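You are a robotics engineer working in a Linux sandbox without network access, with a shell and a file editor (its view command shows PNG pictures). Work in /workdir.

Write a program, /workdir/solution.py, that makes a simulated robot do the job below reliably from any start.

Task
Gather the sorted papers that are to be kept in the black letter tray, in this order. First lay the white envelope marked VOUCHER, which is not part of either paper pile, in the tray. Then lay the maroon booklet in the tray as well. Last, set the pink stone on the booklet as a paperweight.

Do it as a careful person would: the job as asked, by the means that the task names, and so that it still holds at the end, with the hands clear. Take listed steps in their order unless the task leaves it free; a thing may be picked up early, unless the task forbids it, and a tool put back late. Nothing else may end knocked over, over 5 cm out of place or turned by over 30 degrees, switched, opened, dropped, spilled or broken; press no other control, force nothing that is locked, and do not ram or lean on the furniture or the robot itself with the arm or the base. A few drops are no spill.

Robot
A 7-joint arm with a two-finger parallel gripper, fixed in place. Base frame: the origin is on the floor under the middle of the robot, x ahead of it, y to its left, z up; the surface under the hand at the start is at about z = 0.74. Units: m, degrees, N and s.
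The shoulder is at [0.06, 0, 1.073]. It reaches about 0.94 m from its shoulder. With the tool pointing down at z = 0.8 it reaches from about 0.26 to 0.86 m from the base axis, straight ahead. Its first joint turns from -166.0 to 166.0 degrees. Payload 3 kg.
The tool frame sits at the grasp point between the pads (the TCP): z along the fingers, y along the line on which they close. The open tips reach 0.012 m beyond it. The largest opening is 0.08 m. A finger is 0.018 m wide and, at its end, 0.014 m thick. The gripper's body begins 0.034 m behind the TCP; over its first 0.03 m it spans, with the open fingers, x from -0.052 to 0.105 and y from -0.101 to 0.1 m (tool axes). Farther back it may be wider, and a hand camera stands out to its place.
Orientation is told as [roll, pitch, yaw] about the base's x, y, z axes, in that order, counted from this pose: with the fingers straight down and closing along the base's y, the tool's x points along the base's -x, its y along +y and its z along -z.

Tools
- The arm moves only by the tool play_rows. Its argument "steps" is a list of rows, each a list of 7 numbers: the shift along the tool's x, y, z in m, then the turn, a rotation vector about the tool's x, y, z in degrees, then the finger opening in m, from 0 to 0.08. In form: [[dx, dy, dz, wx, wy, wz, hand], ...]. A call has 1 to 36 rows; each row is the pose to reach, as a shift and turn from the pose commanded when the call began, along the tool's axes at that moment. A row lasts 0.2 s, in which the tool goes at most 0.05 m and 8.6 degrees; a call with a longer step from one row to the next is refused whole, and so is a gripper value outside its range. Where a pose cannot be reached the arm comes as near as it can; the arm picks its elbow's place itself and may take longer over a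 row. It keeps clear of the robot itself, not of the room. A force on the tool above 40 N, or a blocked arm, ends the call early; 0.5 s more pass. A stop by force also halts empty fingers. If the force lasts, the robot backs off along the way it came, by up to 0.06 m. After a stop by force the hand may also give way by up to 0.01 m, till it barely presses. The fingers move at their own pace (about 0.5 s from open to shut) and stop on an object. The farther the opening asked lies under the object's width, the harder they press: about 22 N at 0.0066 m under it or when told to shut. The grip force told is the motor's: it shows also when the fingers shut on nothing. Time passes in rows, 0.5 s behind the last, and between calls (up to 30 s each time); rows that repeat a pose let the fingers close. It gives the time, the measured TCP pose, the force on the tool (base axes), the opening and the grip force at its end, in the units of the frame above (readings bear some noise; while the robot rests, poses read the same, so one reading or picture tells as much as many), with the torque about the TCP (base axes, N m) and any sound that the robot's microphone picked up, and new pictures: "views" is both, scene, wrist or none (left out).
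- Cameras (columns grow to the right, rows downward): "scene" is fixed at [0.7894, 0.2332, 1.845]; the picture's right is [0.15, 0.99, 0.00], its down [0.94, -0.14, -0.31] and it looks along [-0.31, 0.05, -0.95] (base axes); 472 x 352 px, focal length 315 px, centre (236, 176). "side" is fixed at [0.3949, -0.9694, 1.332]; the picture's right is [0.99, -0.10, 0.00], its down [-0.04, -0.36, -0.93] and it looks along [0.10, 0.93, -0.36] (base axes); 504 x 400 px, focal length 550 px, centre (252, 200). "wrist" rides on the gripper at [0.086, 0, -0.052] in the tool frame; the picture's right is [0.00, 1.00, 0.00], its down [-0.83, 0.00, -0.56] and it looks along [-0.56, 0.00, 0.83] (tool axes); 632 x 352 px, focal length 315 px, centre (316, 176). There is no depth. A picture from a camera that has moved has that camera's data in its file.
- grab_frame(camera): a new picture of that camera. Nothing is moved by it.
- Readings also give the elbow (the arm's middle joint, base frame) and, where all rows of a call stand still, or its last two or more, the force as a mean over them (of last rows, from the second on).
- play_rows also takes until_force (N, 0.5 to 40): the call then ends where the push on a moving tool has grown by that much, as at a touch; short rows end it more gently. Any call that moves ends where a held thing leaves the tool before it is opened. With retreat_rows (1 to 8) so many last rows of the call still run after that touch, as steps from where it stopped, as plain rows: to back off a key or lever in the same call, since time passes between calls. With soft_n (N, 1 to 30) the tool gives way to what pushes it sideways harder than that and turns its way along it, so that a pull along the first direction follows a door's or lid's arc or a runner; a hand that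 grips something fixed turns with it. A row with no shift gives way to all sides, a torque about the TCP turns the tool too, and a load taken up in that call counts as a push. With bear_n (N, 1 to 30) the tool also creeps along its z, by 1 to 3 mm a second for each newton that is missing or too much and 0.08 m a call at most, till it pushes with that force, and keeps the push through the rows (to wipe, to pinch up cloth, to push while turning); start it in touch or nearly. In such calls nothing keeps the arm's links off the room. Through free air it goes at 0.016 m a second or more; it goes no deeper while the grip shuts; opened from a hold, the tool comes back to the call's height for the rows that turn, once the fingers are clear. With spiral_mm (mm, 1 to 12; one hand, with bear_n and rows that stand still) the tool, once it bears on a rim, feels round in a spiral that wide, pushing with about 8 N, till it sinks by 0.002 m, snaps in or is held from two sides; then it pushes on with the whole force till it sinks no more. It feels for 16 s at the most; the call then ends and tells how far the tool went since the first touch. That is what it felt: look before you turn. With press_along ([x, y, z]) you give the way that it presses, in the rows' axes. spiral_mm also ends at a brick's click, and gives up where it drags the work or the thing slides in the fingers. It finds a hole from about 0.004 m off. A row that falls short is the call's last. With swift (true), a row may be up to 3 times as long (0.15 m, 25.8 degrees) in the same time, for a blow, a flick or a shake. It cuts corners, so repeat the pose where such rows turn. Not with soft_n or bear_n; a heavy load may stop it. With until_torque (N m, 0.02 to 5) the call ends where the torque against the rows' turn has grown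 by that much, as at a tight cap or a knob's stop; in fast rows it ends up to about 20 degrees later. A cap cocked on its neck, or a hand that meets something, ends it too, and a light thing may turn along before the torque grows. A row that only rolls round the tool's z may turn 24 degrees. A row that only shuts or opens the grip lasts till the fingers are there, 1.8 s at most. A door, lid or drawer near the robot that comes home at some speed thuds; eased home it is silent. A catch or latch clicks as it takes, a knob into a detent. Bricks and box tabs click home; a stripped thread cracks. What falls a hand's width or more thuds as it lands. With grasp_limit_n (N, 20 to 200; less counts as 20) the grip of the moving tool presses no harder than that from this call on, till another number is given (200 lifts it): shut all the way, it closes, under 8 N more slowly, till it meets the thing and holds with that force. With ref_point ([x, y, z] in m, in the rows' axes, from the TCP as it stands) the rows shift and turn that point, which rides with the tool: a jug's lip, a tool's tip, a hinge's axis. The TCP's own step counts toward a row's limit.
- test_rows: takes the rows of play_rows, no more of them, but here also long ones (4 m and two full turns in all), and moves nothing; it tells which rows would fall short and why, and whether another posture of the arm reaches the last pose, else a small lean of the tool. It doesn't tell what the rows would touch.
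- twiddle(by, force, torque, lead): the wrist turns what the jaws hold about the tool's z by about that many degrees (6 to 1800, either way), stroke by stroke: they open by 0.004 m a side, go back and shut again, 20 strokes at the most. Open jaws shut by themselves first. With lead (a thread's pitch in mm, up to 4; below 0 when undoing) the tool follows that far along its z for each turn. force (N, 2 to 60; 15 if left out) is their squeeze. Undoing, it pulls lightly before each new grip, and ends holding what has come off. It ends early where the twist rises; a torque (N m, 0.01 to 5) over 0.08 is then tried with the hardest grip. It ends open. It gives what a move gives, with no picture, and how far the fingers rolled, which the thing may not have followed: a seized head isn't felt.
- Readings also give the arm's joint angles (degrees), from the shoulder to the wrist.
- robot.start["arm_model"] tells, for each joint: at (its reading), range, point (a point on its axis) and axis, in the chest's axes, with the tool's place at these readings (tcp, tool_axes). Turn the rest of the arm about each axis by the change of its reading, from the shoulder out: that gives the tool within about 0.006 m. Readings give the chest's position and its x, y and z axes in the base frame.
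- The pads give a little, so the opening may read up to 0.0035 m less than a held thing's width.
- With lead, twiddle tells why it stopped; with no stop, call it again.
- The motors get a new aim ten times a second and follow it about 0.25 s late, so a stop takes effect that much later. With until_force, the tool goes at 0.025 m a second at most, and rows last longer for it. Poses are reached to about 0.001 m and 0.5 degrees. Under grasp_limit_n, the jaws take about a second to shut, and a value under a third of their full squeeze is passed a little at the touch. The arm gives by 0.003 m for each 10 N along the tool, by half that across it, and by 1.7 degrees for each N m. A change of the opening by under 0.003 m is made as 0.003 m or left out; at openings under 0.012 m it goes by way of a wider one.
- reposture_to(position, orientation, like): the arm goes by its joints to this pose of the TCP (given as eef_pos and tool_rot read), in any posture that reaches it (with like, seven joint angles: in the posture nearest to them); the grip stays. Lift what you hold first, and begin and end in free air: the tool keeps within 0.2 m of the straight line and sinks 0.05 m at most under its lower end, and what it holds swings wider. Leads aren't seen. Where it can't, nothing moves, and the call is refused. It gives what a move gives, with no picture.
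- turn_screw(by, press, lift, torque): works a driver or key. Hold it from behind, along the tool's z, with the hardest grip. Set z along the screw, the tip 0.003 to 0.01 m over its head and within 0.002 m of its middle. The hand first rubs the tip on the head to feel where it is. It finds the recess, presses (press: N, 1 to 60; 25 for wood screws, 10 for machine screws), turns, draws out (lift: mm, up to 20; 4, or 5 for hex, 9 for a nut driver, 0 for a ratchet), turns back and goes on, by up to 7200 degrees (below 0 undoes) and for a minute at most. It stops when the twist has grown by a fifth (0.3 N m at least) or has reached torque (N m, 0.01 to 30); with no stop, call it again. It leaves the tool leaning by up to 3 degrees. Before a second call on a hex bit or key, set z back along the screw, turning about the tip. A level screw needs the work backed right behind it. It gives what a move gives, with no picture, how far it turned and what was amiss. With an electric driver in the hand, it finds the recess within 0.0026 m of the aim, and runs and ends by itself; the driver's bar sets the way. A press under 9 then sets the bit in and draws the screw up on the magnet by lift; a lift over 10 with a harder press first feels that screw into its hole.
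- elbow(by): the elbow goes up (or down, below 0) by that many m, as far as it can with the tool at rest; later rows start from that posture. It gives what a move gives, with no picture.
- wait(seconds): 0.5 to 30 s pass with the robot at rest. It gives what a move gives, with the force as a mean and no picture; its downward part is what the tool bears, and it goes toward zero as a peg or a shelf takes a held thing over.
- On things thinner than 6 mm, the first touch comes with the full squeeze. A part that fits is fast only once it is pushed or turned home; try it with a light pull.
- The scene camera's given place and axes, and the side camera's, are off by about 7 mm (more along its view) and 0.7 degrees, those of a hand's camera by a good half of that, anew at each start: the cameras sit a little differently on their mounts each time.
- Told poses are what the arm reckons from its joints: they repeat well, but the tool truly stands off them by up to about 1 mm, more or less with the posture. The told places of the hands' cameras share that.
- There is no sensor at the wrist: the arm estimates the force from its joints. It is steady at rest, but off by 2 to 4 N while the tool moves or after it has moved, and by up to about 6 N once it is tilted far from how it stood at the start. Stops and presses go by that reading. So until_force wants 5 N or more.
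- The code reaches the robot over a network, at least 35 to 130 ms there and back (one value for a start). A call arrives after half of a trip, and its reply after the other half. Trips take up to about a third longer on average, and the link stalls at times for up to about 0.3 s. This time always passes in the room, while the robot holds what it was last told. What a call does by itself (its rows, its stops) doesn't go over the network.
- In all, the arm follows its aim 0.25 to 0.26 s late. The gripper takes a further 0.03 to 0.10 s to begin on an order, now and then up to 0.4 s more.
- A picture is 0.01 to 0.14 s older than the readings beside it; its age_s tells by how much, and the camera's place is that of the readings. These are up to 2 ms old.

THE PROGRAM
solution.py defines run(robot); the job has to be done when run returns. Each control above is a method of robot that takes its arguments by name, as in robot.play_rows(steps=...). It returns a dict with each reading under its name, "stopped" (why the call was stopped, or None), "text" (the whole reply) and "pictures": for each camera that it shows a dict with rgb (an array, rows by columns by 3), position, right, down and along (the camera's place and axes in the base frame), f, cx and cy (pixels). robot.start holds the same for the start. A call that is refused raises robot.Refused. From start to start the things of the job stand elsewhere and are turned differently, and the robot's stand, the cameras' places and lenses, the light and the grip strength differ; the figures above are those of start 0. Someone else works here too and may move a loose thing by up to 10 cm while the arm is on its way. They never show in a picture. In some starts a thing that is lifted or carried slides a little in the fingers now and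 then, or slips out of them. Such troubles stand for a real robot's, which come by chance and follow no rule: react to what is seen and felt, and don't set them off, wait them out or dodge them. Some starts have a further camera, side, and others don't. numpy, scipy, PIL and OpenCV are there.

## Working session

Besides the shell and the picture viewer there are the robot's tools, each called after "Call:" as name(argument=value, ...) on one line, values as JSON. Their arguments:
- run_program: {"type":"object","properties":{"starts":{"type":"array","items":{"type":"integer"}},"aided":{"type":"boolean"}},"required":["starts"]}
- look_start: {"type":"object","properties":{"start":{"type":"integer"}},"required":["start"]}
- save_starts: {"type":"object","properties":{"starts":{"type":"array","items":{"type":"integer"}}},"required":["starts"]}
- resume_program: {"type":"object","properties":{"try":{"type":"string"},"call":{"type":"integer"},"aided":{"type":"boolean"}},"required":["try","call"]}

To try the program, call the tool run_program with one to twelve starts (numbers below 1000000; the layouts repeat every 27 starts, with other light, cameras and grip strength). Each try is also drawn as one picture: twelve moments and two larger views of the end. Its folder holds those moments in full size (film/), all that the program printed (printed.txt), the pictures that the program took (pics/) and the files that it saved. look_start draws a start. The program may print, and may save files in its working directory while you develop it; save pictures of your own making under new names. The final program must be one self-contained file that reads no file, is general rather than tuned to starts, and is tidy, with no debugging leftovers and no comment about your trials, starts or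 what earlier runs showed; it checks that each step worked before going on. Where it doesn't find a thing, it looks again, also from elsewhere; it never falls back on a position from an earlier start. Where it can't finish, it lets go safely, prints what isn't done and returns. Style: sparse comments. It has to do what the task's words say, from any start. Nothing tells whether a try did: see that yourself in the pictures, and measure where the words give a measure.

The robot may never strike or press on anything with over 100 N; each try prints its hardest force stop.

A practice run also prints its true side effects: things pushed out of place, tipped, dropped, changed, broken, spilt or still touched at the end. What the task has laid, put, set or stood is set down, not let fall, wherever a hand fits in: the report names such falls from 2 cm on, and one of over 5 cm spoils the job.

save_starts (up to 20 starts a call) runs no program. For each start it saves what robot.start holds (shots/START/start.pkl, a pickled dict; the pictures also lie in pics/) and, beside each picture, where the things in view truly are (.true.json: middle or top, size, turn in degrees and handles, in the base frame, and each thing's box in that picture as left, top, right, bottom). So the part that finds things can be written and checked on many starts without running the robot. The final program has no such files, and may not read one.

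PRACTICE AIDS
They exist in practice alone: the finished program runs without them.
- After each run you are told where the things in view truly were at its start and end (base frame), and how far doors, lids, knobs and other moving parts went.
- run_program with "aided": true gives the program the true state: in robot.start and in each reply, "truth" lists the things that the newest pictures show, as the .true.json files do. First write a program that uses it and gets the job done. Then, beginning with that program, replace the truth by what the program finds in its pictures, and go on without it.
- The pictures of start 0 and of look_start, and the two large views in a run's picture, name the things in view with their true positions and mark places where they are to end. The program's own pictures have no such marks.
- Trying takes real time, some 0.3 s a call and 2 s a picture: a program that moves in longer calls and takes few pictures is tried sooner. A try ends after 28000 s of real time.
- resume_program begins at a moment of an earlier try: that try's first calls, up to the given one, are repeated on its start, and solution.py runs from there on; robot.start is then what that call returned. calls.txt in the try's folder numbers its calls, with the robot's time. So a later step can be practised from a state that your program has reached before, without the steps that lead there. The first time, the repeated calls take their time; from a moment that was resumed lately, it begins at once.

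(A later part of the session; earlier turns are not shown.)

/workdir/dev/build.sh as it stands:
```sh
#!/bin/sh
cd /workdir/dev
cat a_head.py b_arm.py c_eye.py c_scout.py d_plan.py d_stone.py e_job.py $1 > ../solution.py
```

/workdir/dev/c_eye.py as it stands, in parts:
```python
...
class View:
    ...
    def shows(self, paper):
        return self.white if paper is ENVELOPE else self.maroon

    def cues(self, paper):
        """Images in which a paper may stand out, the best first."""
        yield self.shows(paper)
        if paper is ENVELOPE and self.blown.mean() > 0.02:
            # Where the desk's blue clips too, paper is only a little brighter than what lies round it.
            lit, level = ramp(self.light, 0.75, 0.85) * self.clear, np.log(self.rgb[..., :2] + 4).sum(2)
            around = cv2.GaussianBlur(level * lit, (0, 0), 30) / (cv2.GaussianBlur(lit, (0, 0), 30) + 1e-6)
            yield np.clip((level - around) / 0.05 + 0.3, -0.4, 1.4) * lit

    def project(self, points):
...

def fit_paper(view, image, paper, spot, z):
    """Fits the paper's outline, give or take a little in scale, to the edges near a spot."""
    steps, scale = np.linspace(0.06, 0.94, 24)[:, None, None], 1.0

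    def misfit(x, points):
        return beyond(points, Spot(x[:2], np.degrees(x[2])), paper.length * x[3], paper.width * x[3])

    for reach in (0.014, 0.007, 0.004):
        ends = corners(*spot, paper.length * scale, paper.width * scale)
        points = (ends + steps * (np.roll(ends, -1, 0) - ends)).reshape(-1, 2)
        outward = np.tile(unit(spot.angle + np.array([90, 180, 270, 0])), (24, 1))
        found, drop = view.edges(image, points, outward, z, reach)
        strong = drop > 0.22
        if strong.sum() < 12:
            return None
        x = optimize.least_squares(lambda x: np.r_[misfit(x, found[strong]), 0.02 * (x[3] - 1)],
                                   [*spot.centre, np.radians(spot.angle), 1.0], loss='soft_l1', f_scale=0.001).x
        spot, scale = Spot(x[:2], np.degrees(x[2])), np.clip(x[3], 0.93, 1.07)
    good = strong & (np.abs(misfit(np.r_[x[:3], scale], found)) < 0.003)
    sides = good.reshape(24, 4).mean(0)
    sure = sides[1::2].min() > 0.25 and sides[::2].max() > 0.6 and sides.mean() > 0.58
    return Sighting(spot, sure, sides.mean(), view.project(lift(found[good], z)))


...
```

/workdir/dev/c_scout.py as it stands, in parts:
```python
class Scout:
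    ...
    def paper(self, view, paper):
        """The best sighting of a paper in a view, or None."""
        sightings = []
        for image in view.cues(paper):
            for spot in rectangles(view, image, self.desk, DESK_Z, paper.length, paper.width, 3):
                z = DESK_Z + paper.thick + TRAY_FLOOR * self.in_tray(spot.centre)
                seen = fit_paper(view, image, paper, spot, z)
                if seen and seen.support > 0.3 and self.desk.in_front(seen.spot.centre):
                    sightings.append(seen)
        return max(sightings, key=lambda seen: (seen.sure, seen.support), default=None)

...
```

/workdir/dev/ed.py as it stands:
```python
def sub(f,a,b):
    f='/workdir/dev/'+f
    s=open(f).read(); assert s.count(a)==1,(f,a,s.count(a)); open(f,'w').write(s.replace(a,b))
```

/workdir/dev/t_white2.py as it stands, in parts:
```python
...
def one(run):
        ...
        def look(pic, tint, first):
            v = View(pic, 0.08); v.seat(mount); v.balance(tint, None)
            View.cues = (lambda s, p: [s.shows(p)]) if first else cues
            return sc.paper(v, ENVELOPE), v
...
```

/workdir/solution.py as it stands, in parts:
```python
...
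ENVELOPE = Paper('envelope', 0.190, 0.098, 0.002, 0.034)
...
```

View /workdir/dev/sv.png

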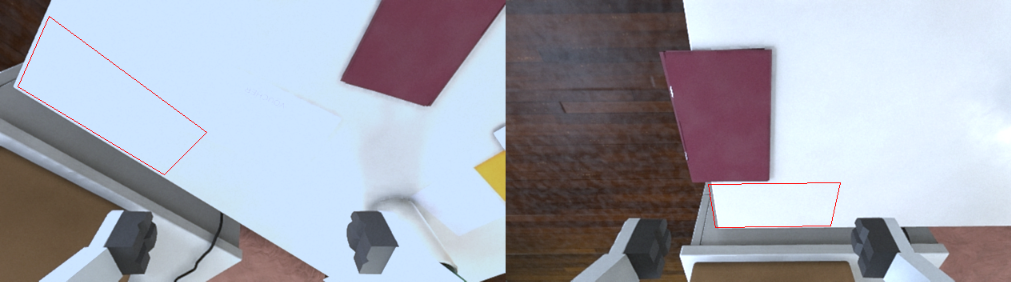

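```bash
cd /workdir/dev && python3 - <<'E'
from ed import sub
sub('c_eye.py', '''        """Images in which a paper may stand out, the best first."""
        yield self.shows(paper)
''', '''        """Images in which a paper may stand out, each with the share of the outline that has to show in it."""
        yield self.shows(paper), 0.75 if paper is ENVELOPE and self.blown.mean() > 0.3 else 0.58
''')
sub('c_eye.py', "-0.4, 1.4) * lit\n", "-0.4, 1.4) * lit, 0.78\n")
sub('c_eye.py', "def fit_paper(view, image, paper, spot, z):", "def fit_paper(view, image, needed, paper, spot, z):")
sub('c_eye.py', "and sides.mean() > 0.58", "and sides.mean() > needed")
sub('c_scout.py', "for image in view.cues(paper):", "for image, needed in view.cues(paper):")
sub('c_scout.py', "fit_paper(view, image, paper, spot, z)", "fit_paper(view, image, needed, paper, spot, z)")
E
sed -i 's/\[s.shows(p)\]/[(s.shows(p), 0.58)]/' t_white2.py; cd /workdir; OMP_NUM_THREADS=1 OPENBLAS_NUM_THREADS=1 python3 dev/t_white2.py | cut -c1-200; dev/build.sh; awk 'length>120' solution.py; md5sum solution.py
```

```text
frames 249 with envelope 161 clipped as is 50 >0.1 21
as is, new mid 111 / 111 mean [0. 0. 0.] p95 [0. 0. 0.] max [0. 0. 0.]
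as is, new edge 50 / 50 mean [0. 0. 0.] p95 [0. 0. 0.] max [0. 0. 0.]
   sure where the reference is not: []
bright, old mid 21 / 111 mean [-0.2 -0.2 -0.1] p95 [1.1 1.3 0.3] max [1.3 1.4 0.8]
bright, old edge 0 / 50 mean  p95  max 
   sure where the reference is not: [[0.3761089168823378, 162.0, 28.0]]
bright, new mid 102 / 111 mean [ 1.1 -1.6  0.1] p95 [2.2 3.  0.7] max [2.8 4.  1.1]
bright, new edge 42 / 50 mean [ 1.5 -1.3 -0.3] p95 [2.4 2.3 0.9] max [2.9 2.6 0.9]
   sure where the reference is not: []
04276e33fab3497c86bc3fd83cd6e6b7  solution.py
```

Call:
run_program(starts=[224])

```text
start 224: the program ran to its end; ended at 330 s after 258 calls; force stops 0; side effects: none; picture: runs/080_start224/film.png
truly, at the start (base frame, m): voucher envelope middle [0.699, -0.046, 0.741], turned -95.0 degrees; letter tray top [0.278, 0.37, 0.744], turned 138.0 degrees; maroon booklet middle [0.552, 0.117, 0.742], turned 79.0 degrees; rose quartz stone middle [0.312, 0.746, 0.803], turned -40.0 degrees; letter tray middle [0.278, 0.37, 0.772], turned 138.0 degrees
truly, at the end (base frame, m): voucher envelope middle [0.249, 0.34, 0.745], turned 138.0 degrees; letter tray top [0.278, 0.37, 0.744], turned 138.0 degrees; maroon booklet middle [0.247, 0.336, 0.747], turned -132.0 degrees; rose quartz stone middle [0.244, 0.338, 0.778], turned -130.0 degrees; letter tray middle [0.278, 0.37, 0.772], turned 138.0 degrees
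truly, parts that move: button of the front black pen slides from 0 (shut) to 6 (open) mm: -0 at the start, -0 to -0 on the way, -0 at the end; button of the rear black pen slides from 0 (shut) to 6 (open) mm: -0 at the start, -0 to -0 on the way, -0 at the end; button of the side black pen slides from 0 (shut) to 6 (open) mm: -0 at the start, -0 to -0 on the way, -0 at the end; button of the blue pen slides from 0 (shut) to 6 (open) mm: -0 at the start, -0 to -0 on the way, -0 at the end; top pages of the notebook turns from 0 (shut) to 178 (open) degrees: -0 at the start, -0 to -0 on the way, -0 at the end; near louvred closet door turns from 0 (shut) to 75 (open) degrees: 0 at the start, 0 to 0 on the way, 0 at the end
```

Call:
run_program(starts=[236,237,238,239,240,241,242,243,244,245,246,247])

```text
start 236: the program ran to its end; ended at 287 s after 162 calls; force stops 0; side effects: none; picture: runs/081_start236/film.png
truly, at the start (base frame, m): voucher envelope middle [0.736, -0.002, 0.741], turned 140.0 degrees; letter tray top [0.41, 0.339, 0.744], turned -45.0 degrees; maroon booklet middle [0.577, 0.132, 0.742], turned 28.0 degrees; rose quartz stone middle [0.312, 0.746, 0.803], turned -40.0 degrees; letter tray middle [0.41, 0.339, 0.772], turned -45.0 degrees; note sheet middle [0.418, 0.612, 0.74], its own corners [[0.33, 0.631, 0.74], [0.366, 0.538, 0.74], [0.506, 0.592, 0.74], [0.47, 0.685, 0.74]], 100% lying open; navy box lid middle [0.219, 0.737, 0.759], turned -47.0 degrees; dried starfish middle [0.205, 0.762, 0.783], turned 3.0 degrees
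truly, at the end (base frame, m): voucher envelope middle [0.382, 0.312, 0.745], turned -45.0 degrees; letter tray top [0.41, 0.339, 0.744], turned -45.0 degrees; maroon booklet middle [0.377, 0.307, 0.747], turned -135.0 degrees; rose quartz stone middle [0.376, 0.306, 0.778], turned -50.0 degrees; letter tray middle [0.41, 0.339, 0.772], turned -45.0 degrees
truly, parts that move: button of the rear black pen slides from 0 (shut) to 6 (open) mm: -0 at the start, -0 to -0 on the way, -0 at the end; button of the front black pen slides from 0 (shut) to 6 (open) mm: -0 at the start, -0 to -0 on the way, -0 at the end; button of the side black pen slides from 0 (shut) to 6 (open) mm: -0 at the start, -0 to -0 on the way, -0 at the end; top pages of the notebook turns from 0 (shut) to 178 (open) degrees: -0 at the start, -0 to -0 on the way, -0 at the end; near louvred closet door turns from 0 (shut) to 75 (open) degrees: 0 at the start, 0 to 0 on the way, 0 at the end

start 237: the program ran to its end; ended at 334 s after 188 calls; force stops 0; side effects: none; picture: runs/081_start237/film.png
truly, at the start (base frame, m): voucher envelope middle [0.887, -0.103, 0.741], turned -33.0 degrees; letter tray top [0.443, 0.261, 0.744], turned 129.0 degrees; maroon booklet middle [0.651, 0.011, 0.742], turned 68.0 degrees; rose quartz stone middle [0.383, 0.746, 0.803], turned -40.0 degrees; letter tray middle [0.443, 0.261, 0.772], turned 129.0 degrees
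truly, at the end (base frame, m): voucher envelope middle [0.41, 0.236, 0.745], turned 129.0 degrees; letter tray top [0.443, 0.261, 0.744], turned 129.0 degrees; maroon booklet middle [0.404, 0.231, 0.747], turned -141.0 degrees; rose quartz stone middle [0.4, 0.234, 0.778], turned -150.0 degrees; letter tray middle [0.443, 0.261, 0.772], turned 129.0 degrees
truly, parts that move: button of the front black pen slides from 0 (shut) to 6 (open) mm: -0 at the start, -0 to -0 on the way, -0 at the end; button of the side black pen slides from 0 (shut) to 6 (open) mm: -0 at the start, -0 to -0 on the way, -0 at the end; button of the blue pen slides from 0 (shut) to 6 (open) mm: -0 at the start, -0 to -0 on the way, -0 at the end; top pages of the notebook turns from 0 (shut) to 178 (open) degrees: -0 at the start, -0 to -0 on the way, -0 at the end; near louvred closet door turns from 0 (shut) to 75 (open) degrees: 0 at the start, 0 to 0 on the way, 0 at the end

start 238: the program ran to its end; ended at 378 s after 210 calls; force stops 1, the hardest at 40 N; side effects: none; picture: runs/081_start238/film.png
truly, at the start (base frame, m): voucher envelope middle [0.363, -0.401, 0.741], turned -24.0 degrees; letter tray top [0.444, 0.048, 0.744], turned -69.0 degrees; maroon booklet middle [0.495, -0.252, 0.742], turned 89.0 degrees; rose quartz stone middle [0.698, 0.307, 0.803], turned -85.0 degrees; letter tray middle [0.444, 0.048, 0.773], turned -69.0 degrees; note sheet middle [0.678, 0.137, 0.74], its own corners [[0.63, 0.213, 0.74], [0.589, 0.122, 0.74], [0.726, 0.06, 0.74], [0.767, 0.152, 0.74]], 100% lying open; navy box lid middle [0.626, 0.366, 0.759], turned -92.0 degrees
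truly, at the end (base frame, m): voucher envelope middle [0.404, 0.034, 0.745], turned 112.0 degrees; letter tray top [0.444, 0.048, 0.744], turned -69.0 degrees; maroon booklet middle [0.401, 0.033, 0.747], turned -159.0 degrees; rose quartz stone middle [0.398, 0.033, 0.778], turned -65.0 degrees; letter tray middle [0.444, 0.048, 0.772], turned -69.0 degrees; note sheet middle [0.678, 0.137, 0.74], its own corners [[0.63, 0.213, 0.74], [0.589, 0.122, 0.74], [0.726, 0.06, 0.74], [0.767, 0.152, 0.74]], 100% lying open
truly, parts that move: button of the front black pen slides from 0 (shut) to 6 (open) mm: -0 at the start, -0 to -0 on the way, -0 at the end; button of the side black pen slides from 0 (shut) to 6 (open) mm: -0 at the start, -0 to -0 on the way, -0 at the end; button of the blue pen slides from 0 (shut) to 6 (open) mm: -0 at the start, -0 to -0 on the way, -0 at the end; top pages of the notebook turns from 0 (shut) to 178 (open) degrees: -0 at the start, -0 to -0 on the way, -0 at the end; near louvred closet door turns from 0 (shut) to 75 (open) degrees: 0 at the start, 0 to 0 on the way, 0 at the end

start 239: the program ran to its end; ended at 303 s after 168 calls; force stops 0; side effects: none; picture: runs/081_start239/film.png
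truly, at the start (base frame, m): voucher envelope middle [0.753, -0.145, 0.741], turned -10.0 degrees; letter tray top [0.482, 0.269, 0.744], turned -48.0 degrees; maroon booklet middle [0.627, 0.056, 0.742], turned 139.0 degrees; rose quartz stone middle [0.312, 0.746, 0.803], turned -40.0 degrees
truly, at the end (base frame, m): voucher envelope middle [0.45, 0.244, 0.745], turned 132.0 degrees; letter tray top [0.482, 0.269, 0.744], turned -48.0 degrees; maroon booklet middle [0.441, 0.241, 0.747], turned 42.0 degrees; rose quartz stone middle [0.438, 0.239, 0.778], turned -50.0 degrees; letter tray middle [0.482, 0.269, 0.772], turned -48.0 degrees
truly, parts that move: button of the front black pen slides from 0 (shut) to 6 (open) mm: -0 at the start, -0 to -0 on the way, -0 at the end; button of the side black pen slides from 0 (shut) to 6 (open) mm: -0 at the start, -0 to -0 on the way, -0 at the end; button of the rear black pen slides from 0 (shut) to 6 (open) mm: -0 at the start, -0 to -0 on the way, -0 at the end; button of the blue pen slides from 0 (shut) to 6 (open) mm: -0 at the start, -0 to -0 on the way, -0 at the end; top pages of the notebook turns from 0 (shut) to 178 (open) degrees: -0 at the start, -0 to -0 on the way, -0 at the end; closet side desk drawer slides from 0 (shut) to 300 (open) mm: 0 at the start, 0 to 0 on the way, 0 at the end; near louvred closet door turns from 0 (shut) to 75 (open) degrees: 0 at the start, 0 to 0 on the way, 0 at the end

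start 240: the program ran to its end; ended at 273 s after 166 calls; force stops 0; side effects: none; picture: runs/081_start240/film.png
truly, at the start (base frame, m): voucher envelope middle [0.697, -0.109, 0.741], turned -64.0 degrees; letter tray top [0.393, 0.328, 0.744], turned -58.0 degrees; maroon booklet middle [0.766, 0.063, 0.742], turned -131.0 degrees; rose quartz stone middle [0.383, 0.746, 0.803], turned -40.0 degrees; letter tray middle [0.393, 0.328, 0.772], turned -58.0 degrees
truly, at the end (base frame, m): voucher envelope middle [0.358, 0.306, 0.745], turned 122.0 degrees; letter tray top [0.393, 0.328, 0.744], turned -58.0 degrees; maroon booklet middle [0.352, 0.303, 0.747], turned 32.0 degrees; rose quartz stone middle [0.352, 0.303, 0.778], turned -133.0 degrees; letter tray middle [0.393, 0.328, 0.772], turned -58.0 degrees
truly, parts that move: button of the front black pen slides from 0 (shut) to 6 (open) mm: -0 at the start, -0 to -0 on the way, -0 at the end; button of the rear black pen slides from 0 (shut) to 6 (open) mm: -0 at the start, -0 to -0 on the way, -0 at the end; button of the side black pen slides from 0 (shut) to 6 (open) mm: -0 at the start, -0 to -0 on the way, -0 at the end; button of the blue pen slides from 0 (shut) to 6 (open) mm: -0 at the start, -0 to -0 on the way, -0 at the end; closet side desk drawer slides from 0 (shut) to 300 (open) mm: 0 at the start, 0 to 0 on the way, 0 at the end; top pages of the notebook turns from 0 (shut) to 178 (open) degrees: -0 at the start, -0 to -0 on the way, -0 at the end; near louvred closet door turns from 0 (shut) to 75 (open) degrees: 0 at the start, 0 to 0 on the way, 0 at the end

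start 241: the program ran to its end; ended at 231 s after 132 calls; force stops 0; side effects: none; picture: runs/081_start241/film.png
truly, at the start (base frame, m): voucher envelope middle [0.801, -0.172, 0.741], turned 130.0 degrees; letter tray top [0.348, 0.303, 0.744], turned -84.0 degrees; maroon booklet middle [0.589, 0.054, 0.742], turned 42.0 degrees; rose quartz stone middle [0.348, 0.711, 0.803], turned -40.0 degrees; letter tray middle [0.348, 0.303, 0.772], turned -84.0 degrees; note sheet middle [0.454, 0.576, 0.74], its own corners [[0.366, 0.596, 0.74], [0.402, 0.503, 0.74], [0.542, 0.557, 0.74], [0.506, 0.65, 0.74]], 100% lying open
truly, at the end (base frame, m): voucher envelope middle [0.301, 0.303, 0.745], turned -84.0 degrees; letter tray top [0.348, 0.303, 0.744], turned -84.0 degrees; maroon booklet middle [0.294, 0.299, 0.747], turned -174.0 degrees; rose quartz stone middle [0.294, 0.3, 0.778], turned 0.0 degrees; letter tray middle [0.348, 0.303, 0.772], turned -84.0 degrees
truly, parts that move: button of the front black pen slides from 0 (shut) to 6 (open) mm: -0 at the start, -0 to -0 on the way, -0 at the end; button of the side black pen slides from 0 (shut) to 6 (open) mm: -0 at the start, -0 to -0 on the way, -0 at the end; button of the blue pen slides from 0 (shut) to 6 (open) mm: -0 at the start, -0 to -0 on the way, -0 at the end; top pages of the notebook turns from 0 (shut) to 178 (open) degrees: -0 at the start, -0 to -0 on the way, -0 at the end; near louvred closet door turns from 0 (shut) to 75 (open) degrees: 0 at the start, 0 to 0 on the way, 0 at the end

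start 242: the program ran to its end; ended at 301 s after 171 calls; force stops 0; side effects: none; picture: runs/081_start242/film.png
truly, at the start (base frame, m): voucher envelope middle [0.854, -0.084, 0.741], turned 137.0 degrees; letter tray top [0.411, 0.253, 0.744], turned -147.0 degrees; maroon booklet middle [0.704, 0.112, 0.742], turned 116.0 degrees; rose quartz stone middle [0.383, 0.746, 0.803], turned -40.0 degrees; letter tray middle [0.411, 0.253, 0.772], turned -147.0 degrees
truly, at the end (base frame, m): voucher envelope middle [0.387, 0.296, 0.745], turned -148.0 degrees; letter tray top [0.411, 0.253, 0.744], turned -147.0 degrees; maroon booklet middle [0.385, 0.3, 0.747], turned 122.0 degrees; rose quartz stone middle [0.384, 0.304, 0.778], turned -150.0 degrees; letter tray middle [0.411, 0.253, 0.772], turned -147.0 degrees
truly, parts that move: button of the front black pen slides from 0 (shut) to 6 (open) mm: -0 at the start, -0 to -0 on the way, -0 at the end; button of the side black pen slides from 0 (shut) to 6 (open) mm: -0 at the start, -0 to -0 on the way, -0 at the end; button of the blue pen slides from 0 (shut) to 6 (open) mm: -0 at the start, -0 to -0 on the way, -0 at the end; top pages of the notebook turns from 0 (shut) to 178 (open) degrees: -0 at the start, -0 to -0 on the way, -0 at the end; near louvred closet door turns from 0 (shut) to 75 (open) degrees: 0 at the start, 0 to 0 on the way, 0 at the end

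start 243: the program ran to its end; ended at 353 s after 194 calls; force stops 0; side effects: none; picture: runs/081_start243/film.png
truly, at the start (base frame, m): voucher envelope middle [0.741, -0.017, 0.741], turned -117.0 degrees; letter tray top [0.332, 0.426, 0.744], turned -42.0 degrees; maroon booklet middle [0.624, 0.16, 0.742], turned -107.0 degrees; rose quartz stone middle [0.277, 0.782, 0.803], turned -40.0 degrees; letter tray middle [0.332, 0.426, 0.773], turned -42.0 degrees; note sheet middle [0.383, 0.647, 0.74], its own corners [[0.295, 0.667, 0.74], [0.331, 0.574, 0.74], [0.471, 0.627, 0.74], [0.435, 0.721, 0.74]], 100% lying open; navy box lid middle [0.183, 0.772, 0.759], turned -47.0 degrees; dried starfish middle [0.169, 0.797, 0.783], turned 3.0 degrees
truly, at the end (base frame, m): voucher envelope middle [0.302, 0.396, 0.745], turned 138.0 degrees; letter tray top [0.332, 0.426, 0.744], turned -42.0 degrees; maroon booklet middle [0.294, 0.391, 0.747], turned 48.0 degrees; rose quartz stone middle [0.292, 0.393, 0.778], turned -120.0 degrees; letter tray middle [0.332, 0.426, 0.772], turned -42.0 degrees
truly, parts that move: button of the front black pen slides from 0 (shut) to 6 (open) mm: -0 at the start, -0 to -0 on the way, -0 at the end; button of the rear black pen slides from 0 (shut) to 6 (open) mm: -0 at the start, -0 to -0 on the way, -0 at the end; button of the blue pen slides from 0 (shut) to 6 (open) mm: -0 at the start, -0 to -0 on the way, -0 at the end; button of the side black pen slides from 0 (shut) to 6 (open) mm: -0 at the start, -0 to -0 on the way, -0 at the end; top pages of the notebook turns from 0 (shut) to 178 (open) degrees: -0 at the start, -0 to -0 on the way, -0 at the end; near louvred closet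 door turns from 0 (shut) to 75 (open) degrees: 0 at the start, 0 to 0 on the way, 0 at the end

start 244: the program ran to its end; ended at 318 s after 243 calls; force stops 0; side effects: none; picture: runs/081_start244/film.png
truly, at the start (base frame, m): voucher envelope middle [0.796, 0.036, 0.741], turned 151.0 degrees; letter tray top [0.276, 0.371, 0.744], turned -135.0 degrees; maroon booklet middle [0.61, 0.151, 0.742], turned 126.0 degrees; rose quartz stone middle [0.312, 0.817, 0.803], turned -40.0 degrees; letter tray middle [0.276, 0.371, 0.772], turned -135.0 degrees
truly, at the end (base frame, m): voucher envelope middle [0.241, 0.404, 0.745], turned -135.0 degrees; letter tray top [0.276, 0.371, 0.744], turned -135.0 degrees; maroon booklet middle [0.238, 0.408, 0.747], turned 135.0 degrees; rose quartz stone middle [0.235, 0.408, 0.778], turned -130.0 degrees; letter tray middle [0.276, 0.371, 0.772], turned -135.0 degrees
truly, parts that move: button of the front black pen slides from 0 (shut) to 6 (open) mm: -0 at the start, -0 to -0 on the way, -0 at the end; button of the side black pen slides from 0 (shut) to 6 (open) mm: -0 at the start, -0 to -0 on the way, -0 at the end; button of the blue pen slides from 0 (shut) to 6 (open) mm: -0 at the start, -0 to -0 on the way, -0 at the end; top pages of the notebook turns from 0 (shut) to 178 (open) degrees: -0 at the start, -0 to -0 on the way, -0 at the end; near louvred closet door turns from 0 (shut) to 75 (open) degrees: 0 at the start, 0 to 0 on the way, 0 at the end

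start 245: the program ran to its end; ended at 384 s after 217 calls; force stops 2, the hardest at 40 N; side effects: none; picture: runs/081_start245/film.png
truly, at the start (base frame, m): voucher envelope middle [0.691, -0.05, 0.741], turned 13.0 degrees; letter tray top [0.35, 0.246, 0.744], turned 21.0 degrees; maroon booklet middle [0.543, 0.051, 0.742], turned -45.0 degrees; rose quartz stone middle [0.312, 0.746, 0.803], turned -40.0 degrees; letter tray middle [0.35, 0.246, 0.772], turned 21.0 degrees; note sheet middle [0.418, 0.612, 0.74], its own corners [[0.33, 0.632, 0.74], [0.366, 0.538, 0.74], [0.506, 0.592, 0.74], [0.47, 0.685, 0.74]], 100% lying open; navy box lid middle [0.219, 0.737, 0.759], turned -47.0 degrees
truly, at the end (base frame, m): voucher envelope middle [0.335, 0.285, 0.745], turned 21.0 degrees; letter tray top [0.35, 0.246, 0.744], turned 21.0 degrees; maroon booklet middle [0.334, 0.295, 0.747], turned 111.0 degrees; rose quartz stone middle [0.334, 0.3, 0.778], turned -160.0 degrees; letter tray middle [0.35, 0.246, 0.772], turned 21.0 degrees
truly, parts that move: button of the front black pen slides from 0 (shut) to 6 (open) mm: -0 at the start, -0 to -0 on the way, -0 at the end; button of the side black pen slides from 0 (shut) to 6 (open) mm: -0 at the start, -0 to -0 on the way, -0 at the end; button of the blue pen slides from 0 (shut) to 6 (open) mm: -0 at the start, -0 to -0 on the way, -0 at the end; top pages of the notebook turns from 0 (shut) to 178 (open) degrees: -0 at the start, -0 to -0 on the way, -0 at the end; near louvred closet door turns from 0 (shut) to 75 (open) degrees: 0 at the start, 0 to 0 on the way, 0 at the end

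start 246: the program ran to its end; ended at 376 s after 203 calls; force stops 2, the hardest at 40 N; side effects: none; picture: runs/081_start246/film.png
truly, at the start (base frame, m): voucher envelope middle [0.44, -0.506, 0.741], turned -177.0 degrees; letter tray top [0.426, 0.094, 0.744], turned 79.0 degrees; maroon booklet middle [0.365, -0.195, 0.742], turned 150.0 degrees; rose quartz stone middle [0.749, 0.407, 0.803], turned -85.0 degrees; letter tray middle [0.426, 0.094, 0.772], turned 79.0 degrees; note sheet middle [0.728, 0.237, 0.74], its own corners [[0.68, 0.313, 0.74], [0.639, 0.221, 0.74], [0.776, 0.16, 0.74], [0.817, 0.252, 0.74]], 100% lying open
truly, at the end (base frame, m): voucher envelope middle [0.388, 0.108, 0.745], turned 78.0 degrees; letter tray top [0.426, 0.094, 0.744], turned 79.0 degrees; maroon booklet middle [0.38, 0.109, 0.747], turned -11.0 degrees; rose quartz stone middle [0.379, 0.112, 0.778], turned 164.0 degrees; letter tray middle [0.426, 0.094, 0.772], turned 79.0 degrees
truly, parts that move: button of the front black pen slides from 0 (shut) to 6 (open) mm: -0 at the start, -0 to -0 on the way, -0 at the end; button of the side black pen slides from 0 (shut) to 6 (open) mm: -0 at the start, -0 to -0 on the way, -0 at the end; button of the rear black pen slides from 0 (shut) to 6 (open) mm: -0 at the start, -0 to -0 on the way, -0 at the end; button of the blue pen slides from 0 (shut) to 6 (open) mm: -0 at the start, -0 to -0 on the way, -0 at the end; top pages of the notebook turns from 0 (shut) to 178 (open) degrees: -0 at the start, -0 to -0 on the way, -0 at the end; near louvred closet door turns from 0 (shut) to 75 (open) degrees: 0 at the start, 0 to 0 on the way, 0 at the end

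start 247: the program ran to its end; ended at 316 s after 181 calls; force stops 0; side effects: none; picture: runs/081_start247/film.png
truly, at the start (base frame, m): voucher envelope middle [0.367, -0.534, 0.741], turned 81.0 degrees; letter tray top [0.445, 0.044, 0.744], turned 99.0 degrees; maroon booklet middle [0.31, -0.305, 0.742], turned -153.0 degrees; rose quartz stone middle [0.698, 0.307, 0.803], turned -85.0 degrees; letter tray middle [0.445, 0.044, 0.773], turned 99.0 degrees
truly, at the end (base frame, m): voucher envelope middle [0.401, 0.039, 0.745], turned -81.0 degrees; letter tray top [0.445, 0.044, 0.744], turned 99.0 degrees; maroon booklet middle [0.393, 0.039, 0.747], turned 9.0 degrees; rose quartz stone middle [0.392, 0.039, 0.778], turned -85.0 degrees; letter tray middle [0.445, 0.044, 0.772], turned 99.0 degrees; note sheet middle [0.678, 0.137, 0.74], its own corners [[0.63, 0.213, 0.74], [0.589, 0.122, 0.74], [0.726, 0.061, 0.74], [0.767, 0.152, 0.74]], 100% lying open
truly, parts that move: button of the front black pen slides from 0 (shut) to 6 (open) mm: -0 at the start, -0 to -0 on the way, -0 at the end; button of the side black pen slides from 0 (shut) to 6 (open) mm: -0 at the start, -0 to -0 on the way, -0 at the end; button of the blue pen slides from 0 (shut) to 6 (open) mm: -0 at the start, -0 to -0 on the way, -0 at the end; top pages of the notebook turns from 0 (shut) to 178 (open) degrees: -0 at the start, -0 to -0 on the way, -0 at the end; near louvred closet door turns from 0 (shut) to 75 (open) degrees: 0 at the start, 0 to 0 on the way, 0 at the end
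```

```bash
cd /workdir && md5sum solution.py runs/081_start247/solution.py runs/080_start224/solution.py | cut -c1-70; cat runs/08[01]_*/printed.txt | wc -c; grep -c -i -E "truth|pickle|open\(|trace" solution.py; python3 - <<'E'
import glob, cv2, numpy as np
t = []
for r in sorted(glob.glob('/workdir/runs/08[01]_*')):
    im = cv2.resize(cv2.imread(r + '/film.png')[620:980, 640:], (256, 144), interpolation=cv2.INTER_AREA); cv2.putText(im, r[-3:], (3, 14), 0, 0.5, (0, 0, 255), 2); t.append(im)
while len(t) % 5: t.append(t[0] * 0)
cv2.imwrite('/workdir/dev/ends.png', np.vstack([np.hstack(t[k:k + 5]) for k in range(0, len(t), 5)]))
E
```

```text
04276e33fab3497c86bc3fd83cd6e6b7  solution.py
04276e33fab3497c86bc3fd83cd6e6b7  runs/081_start247/solution.py
04276e33fab3497c86bc3fd83cd6e6b7  runs/080_start224/solution.py
0
0
```

View /workdir/dev/ends.png

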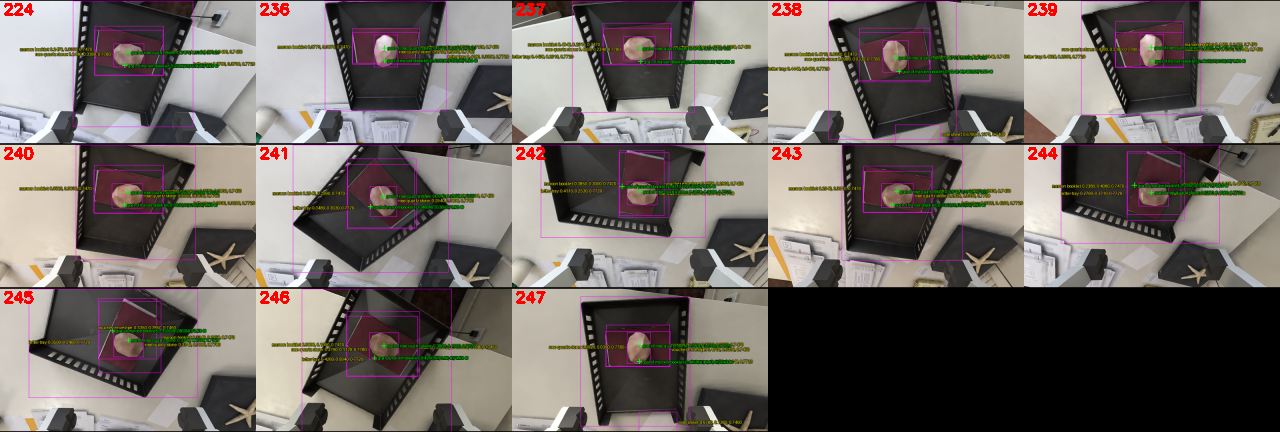

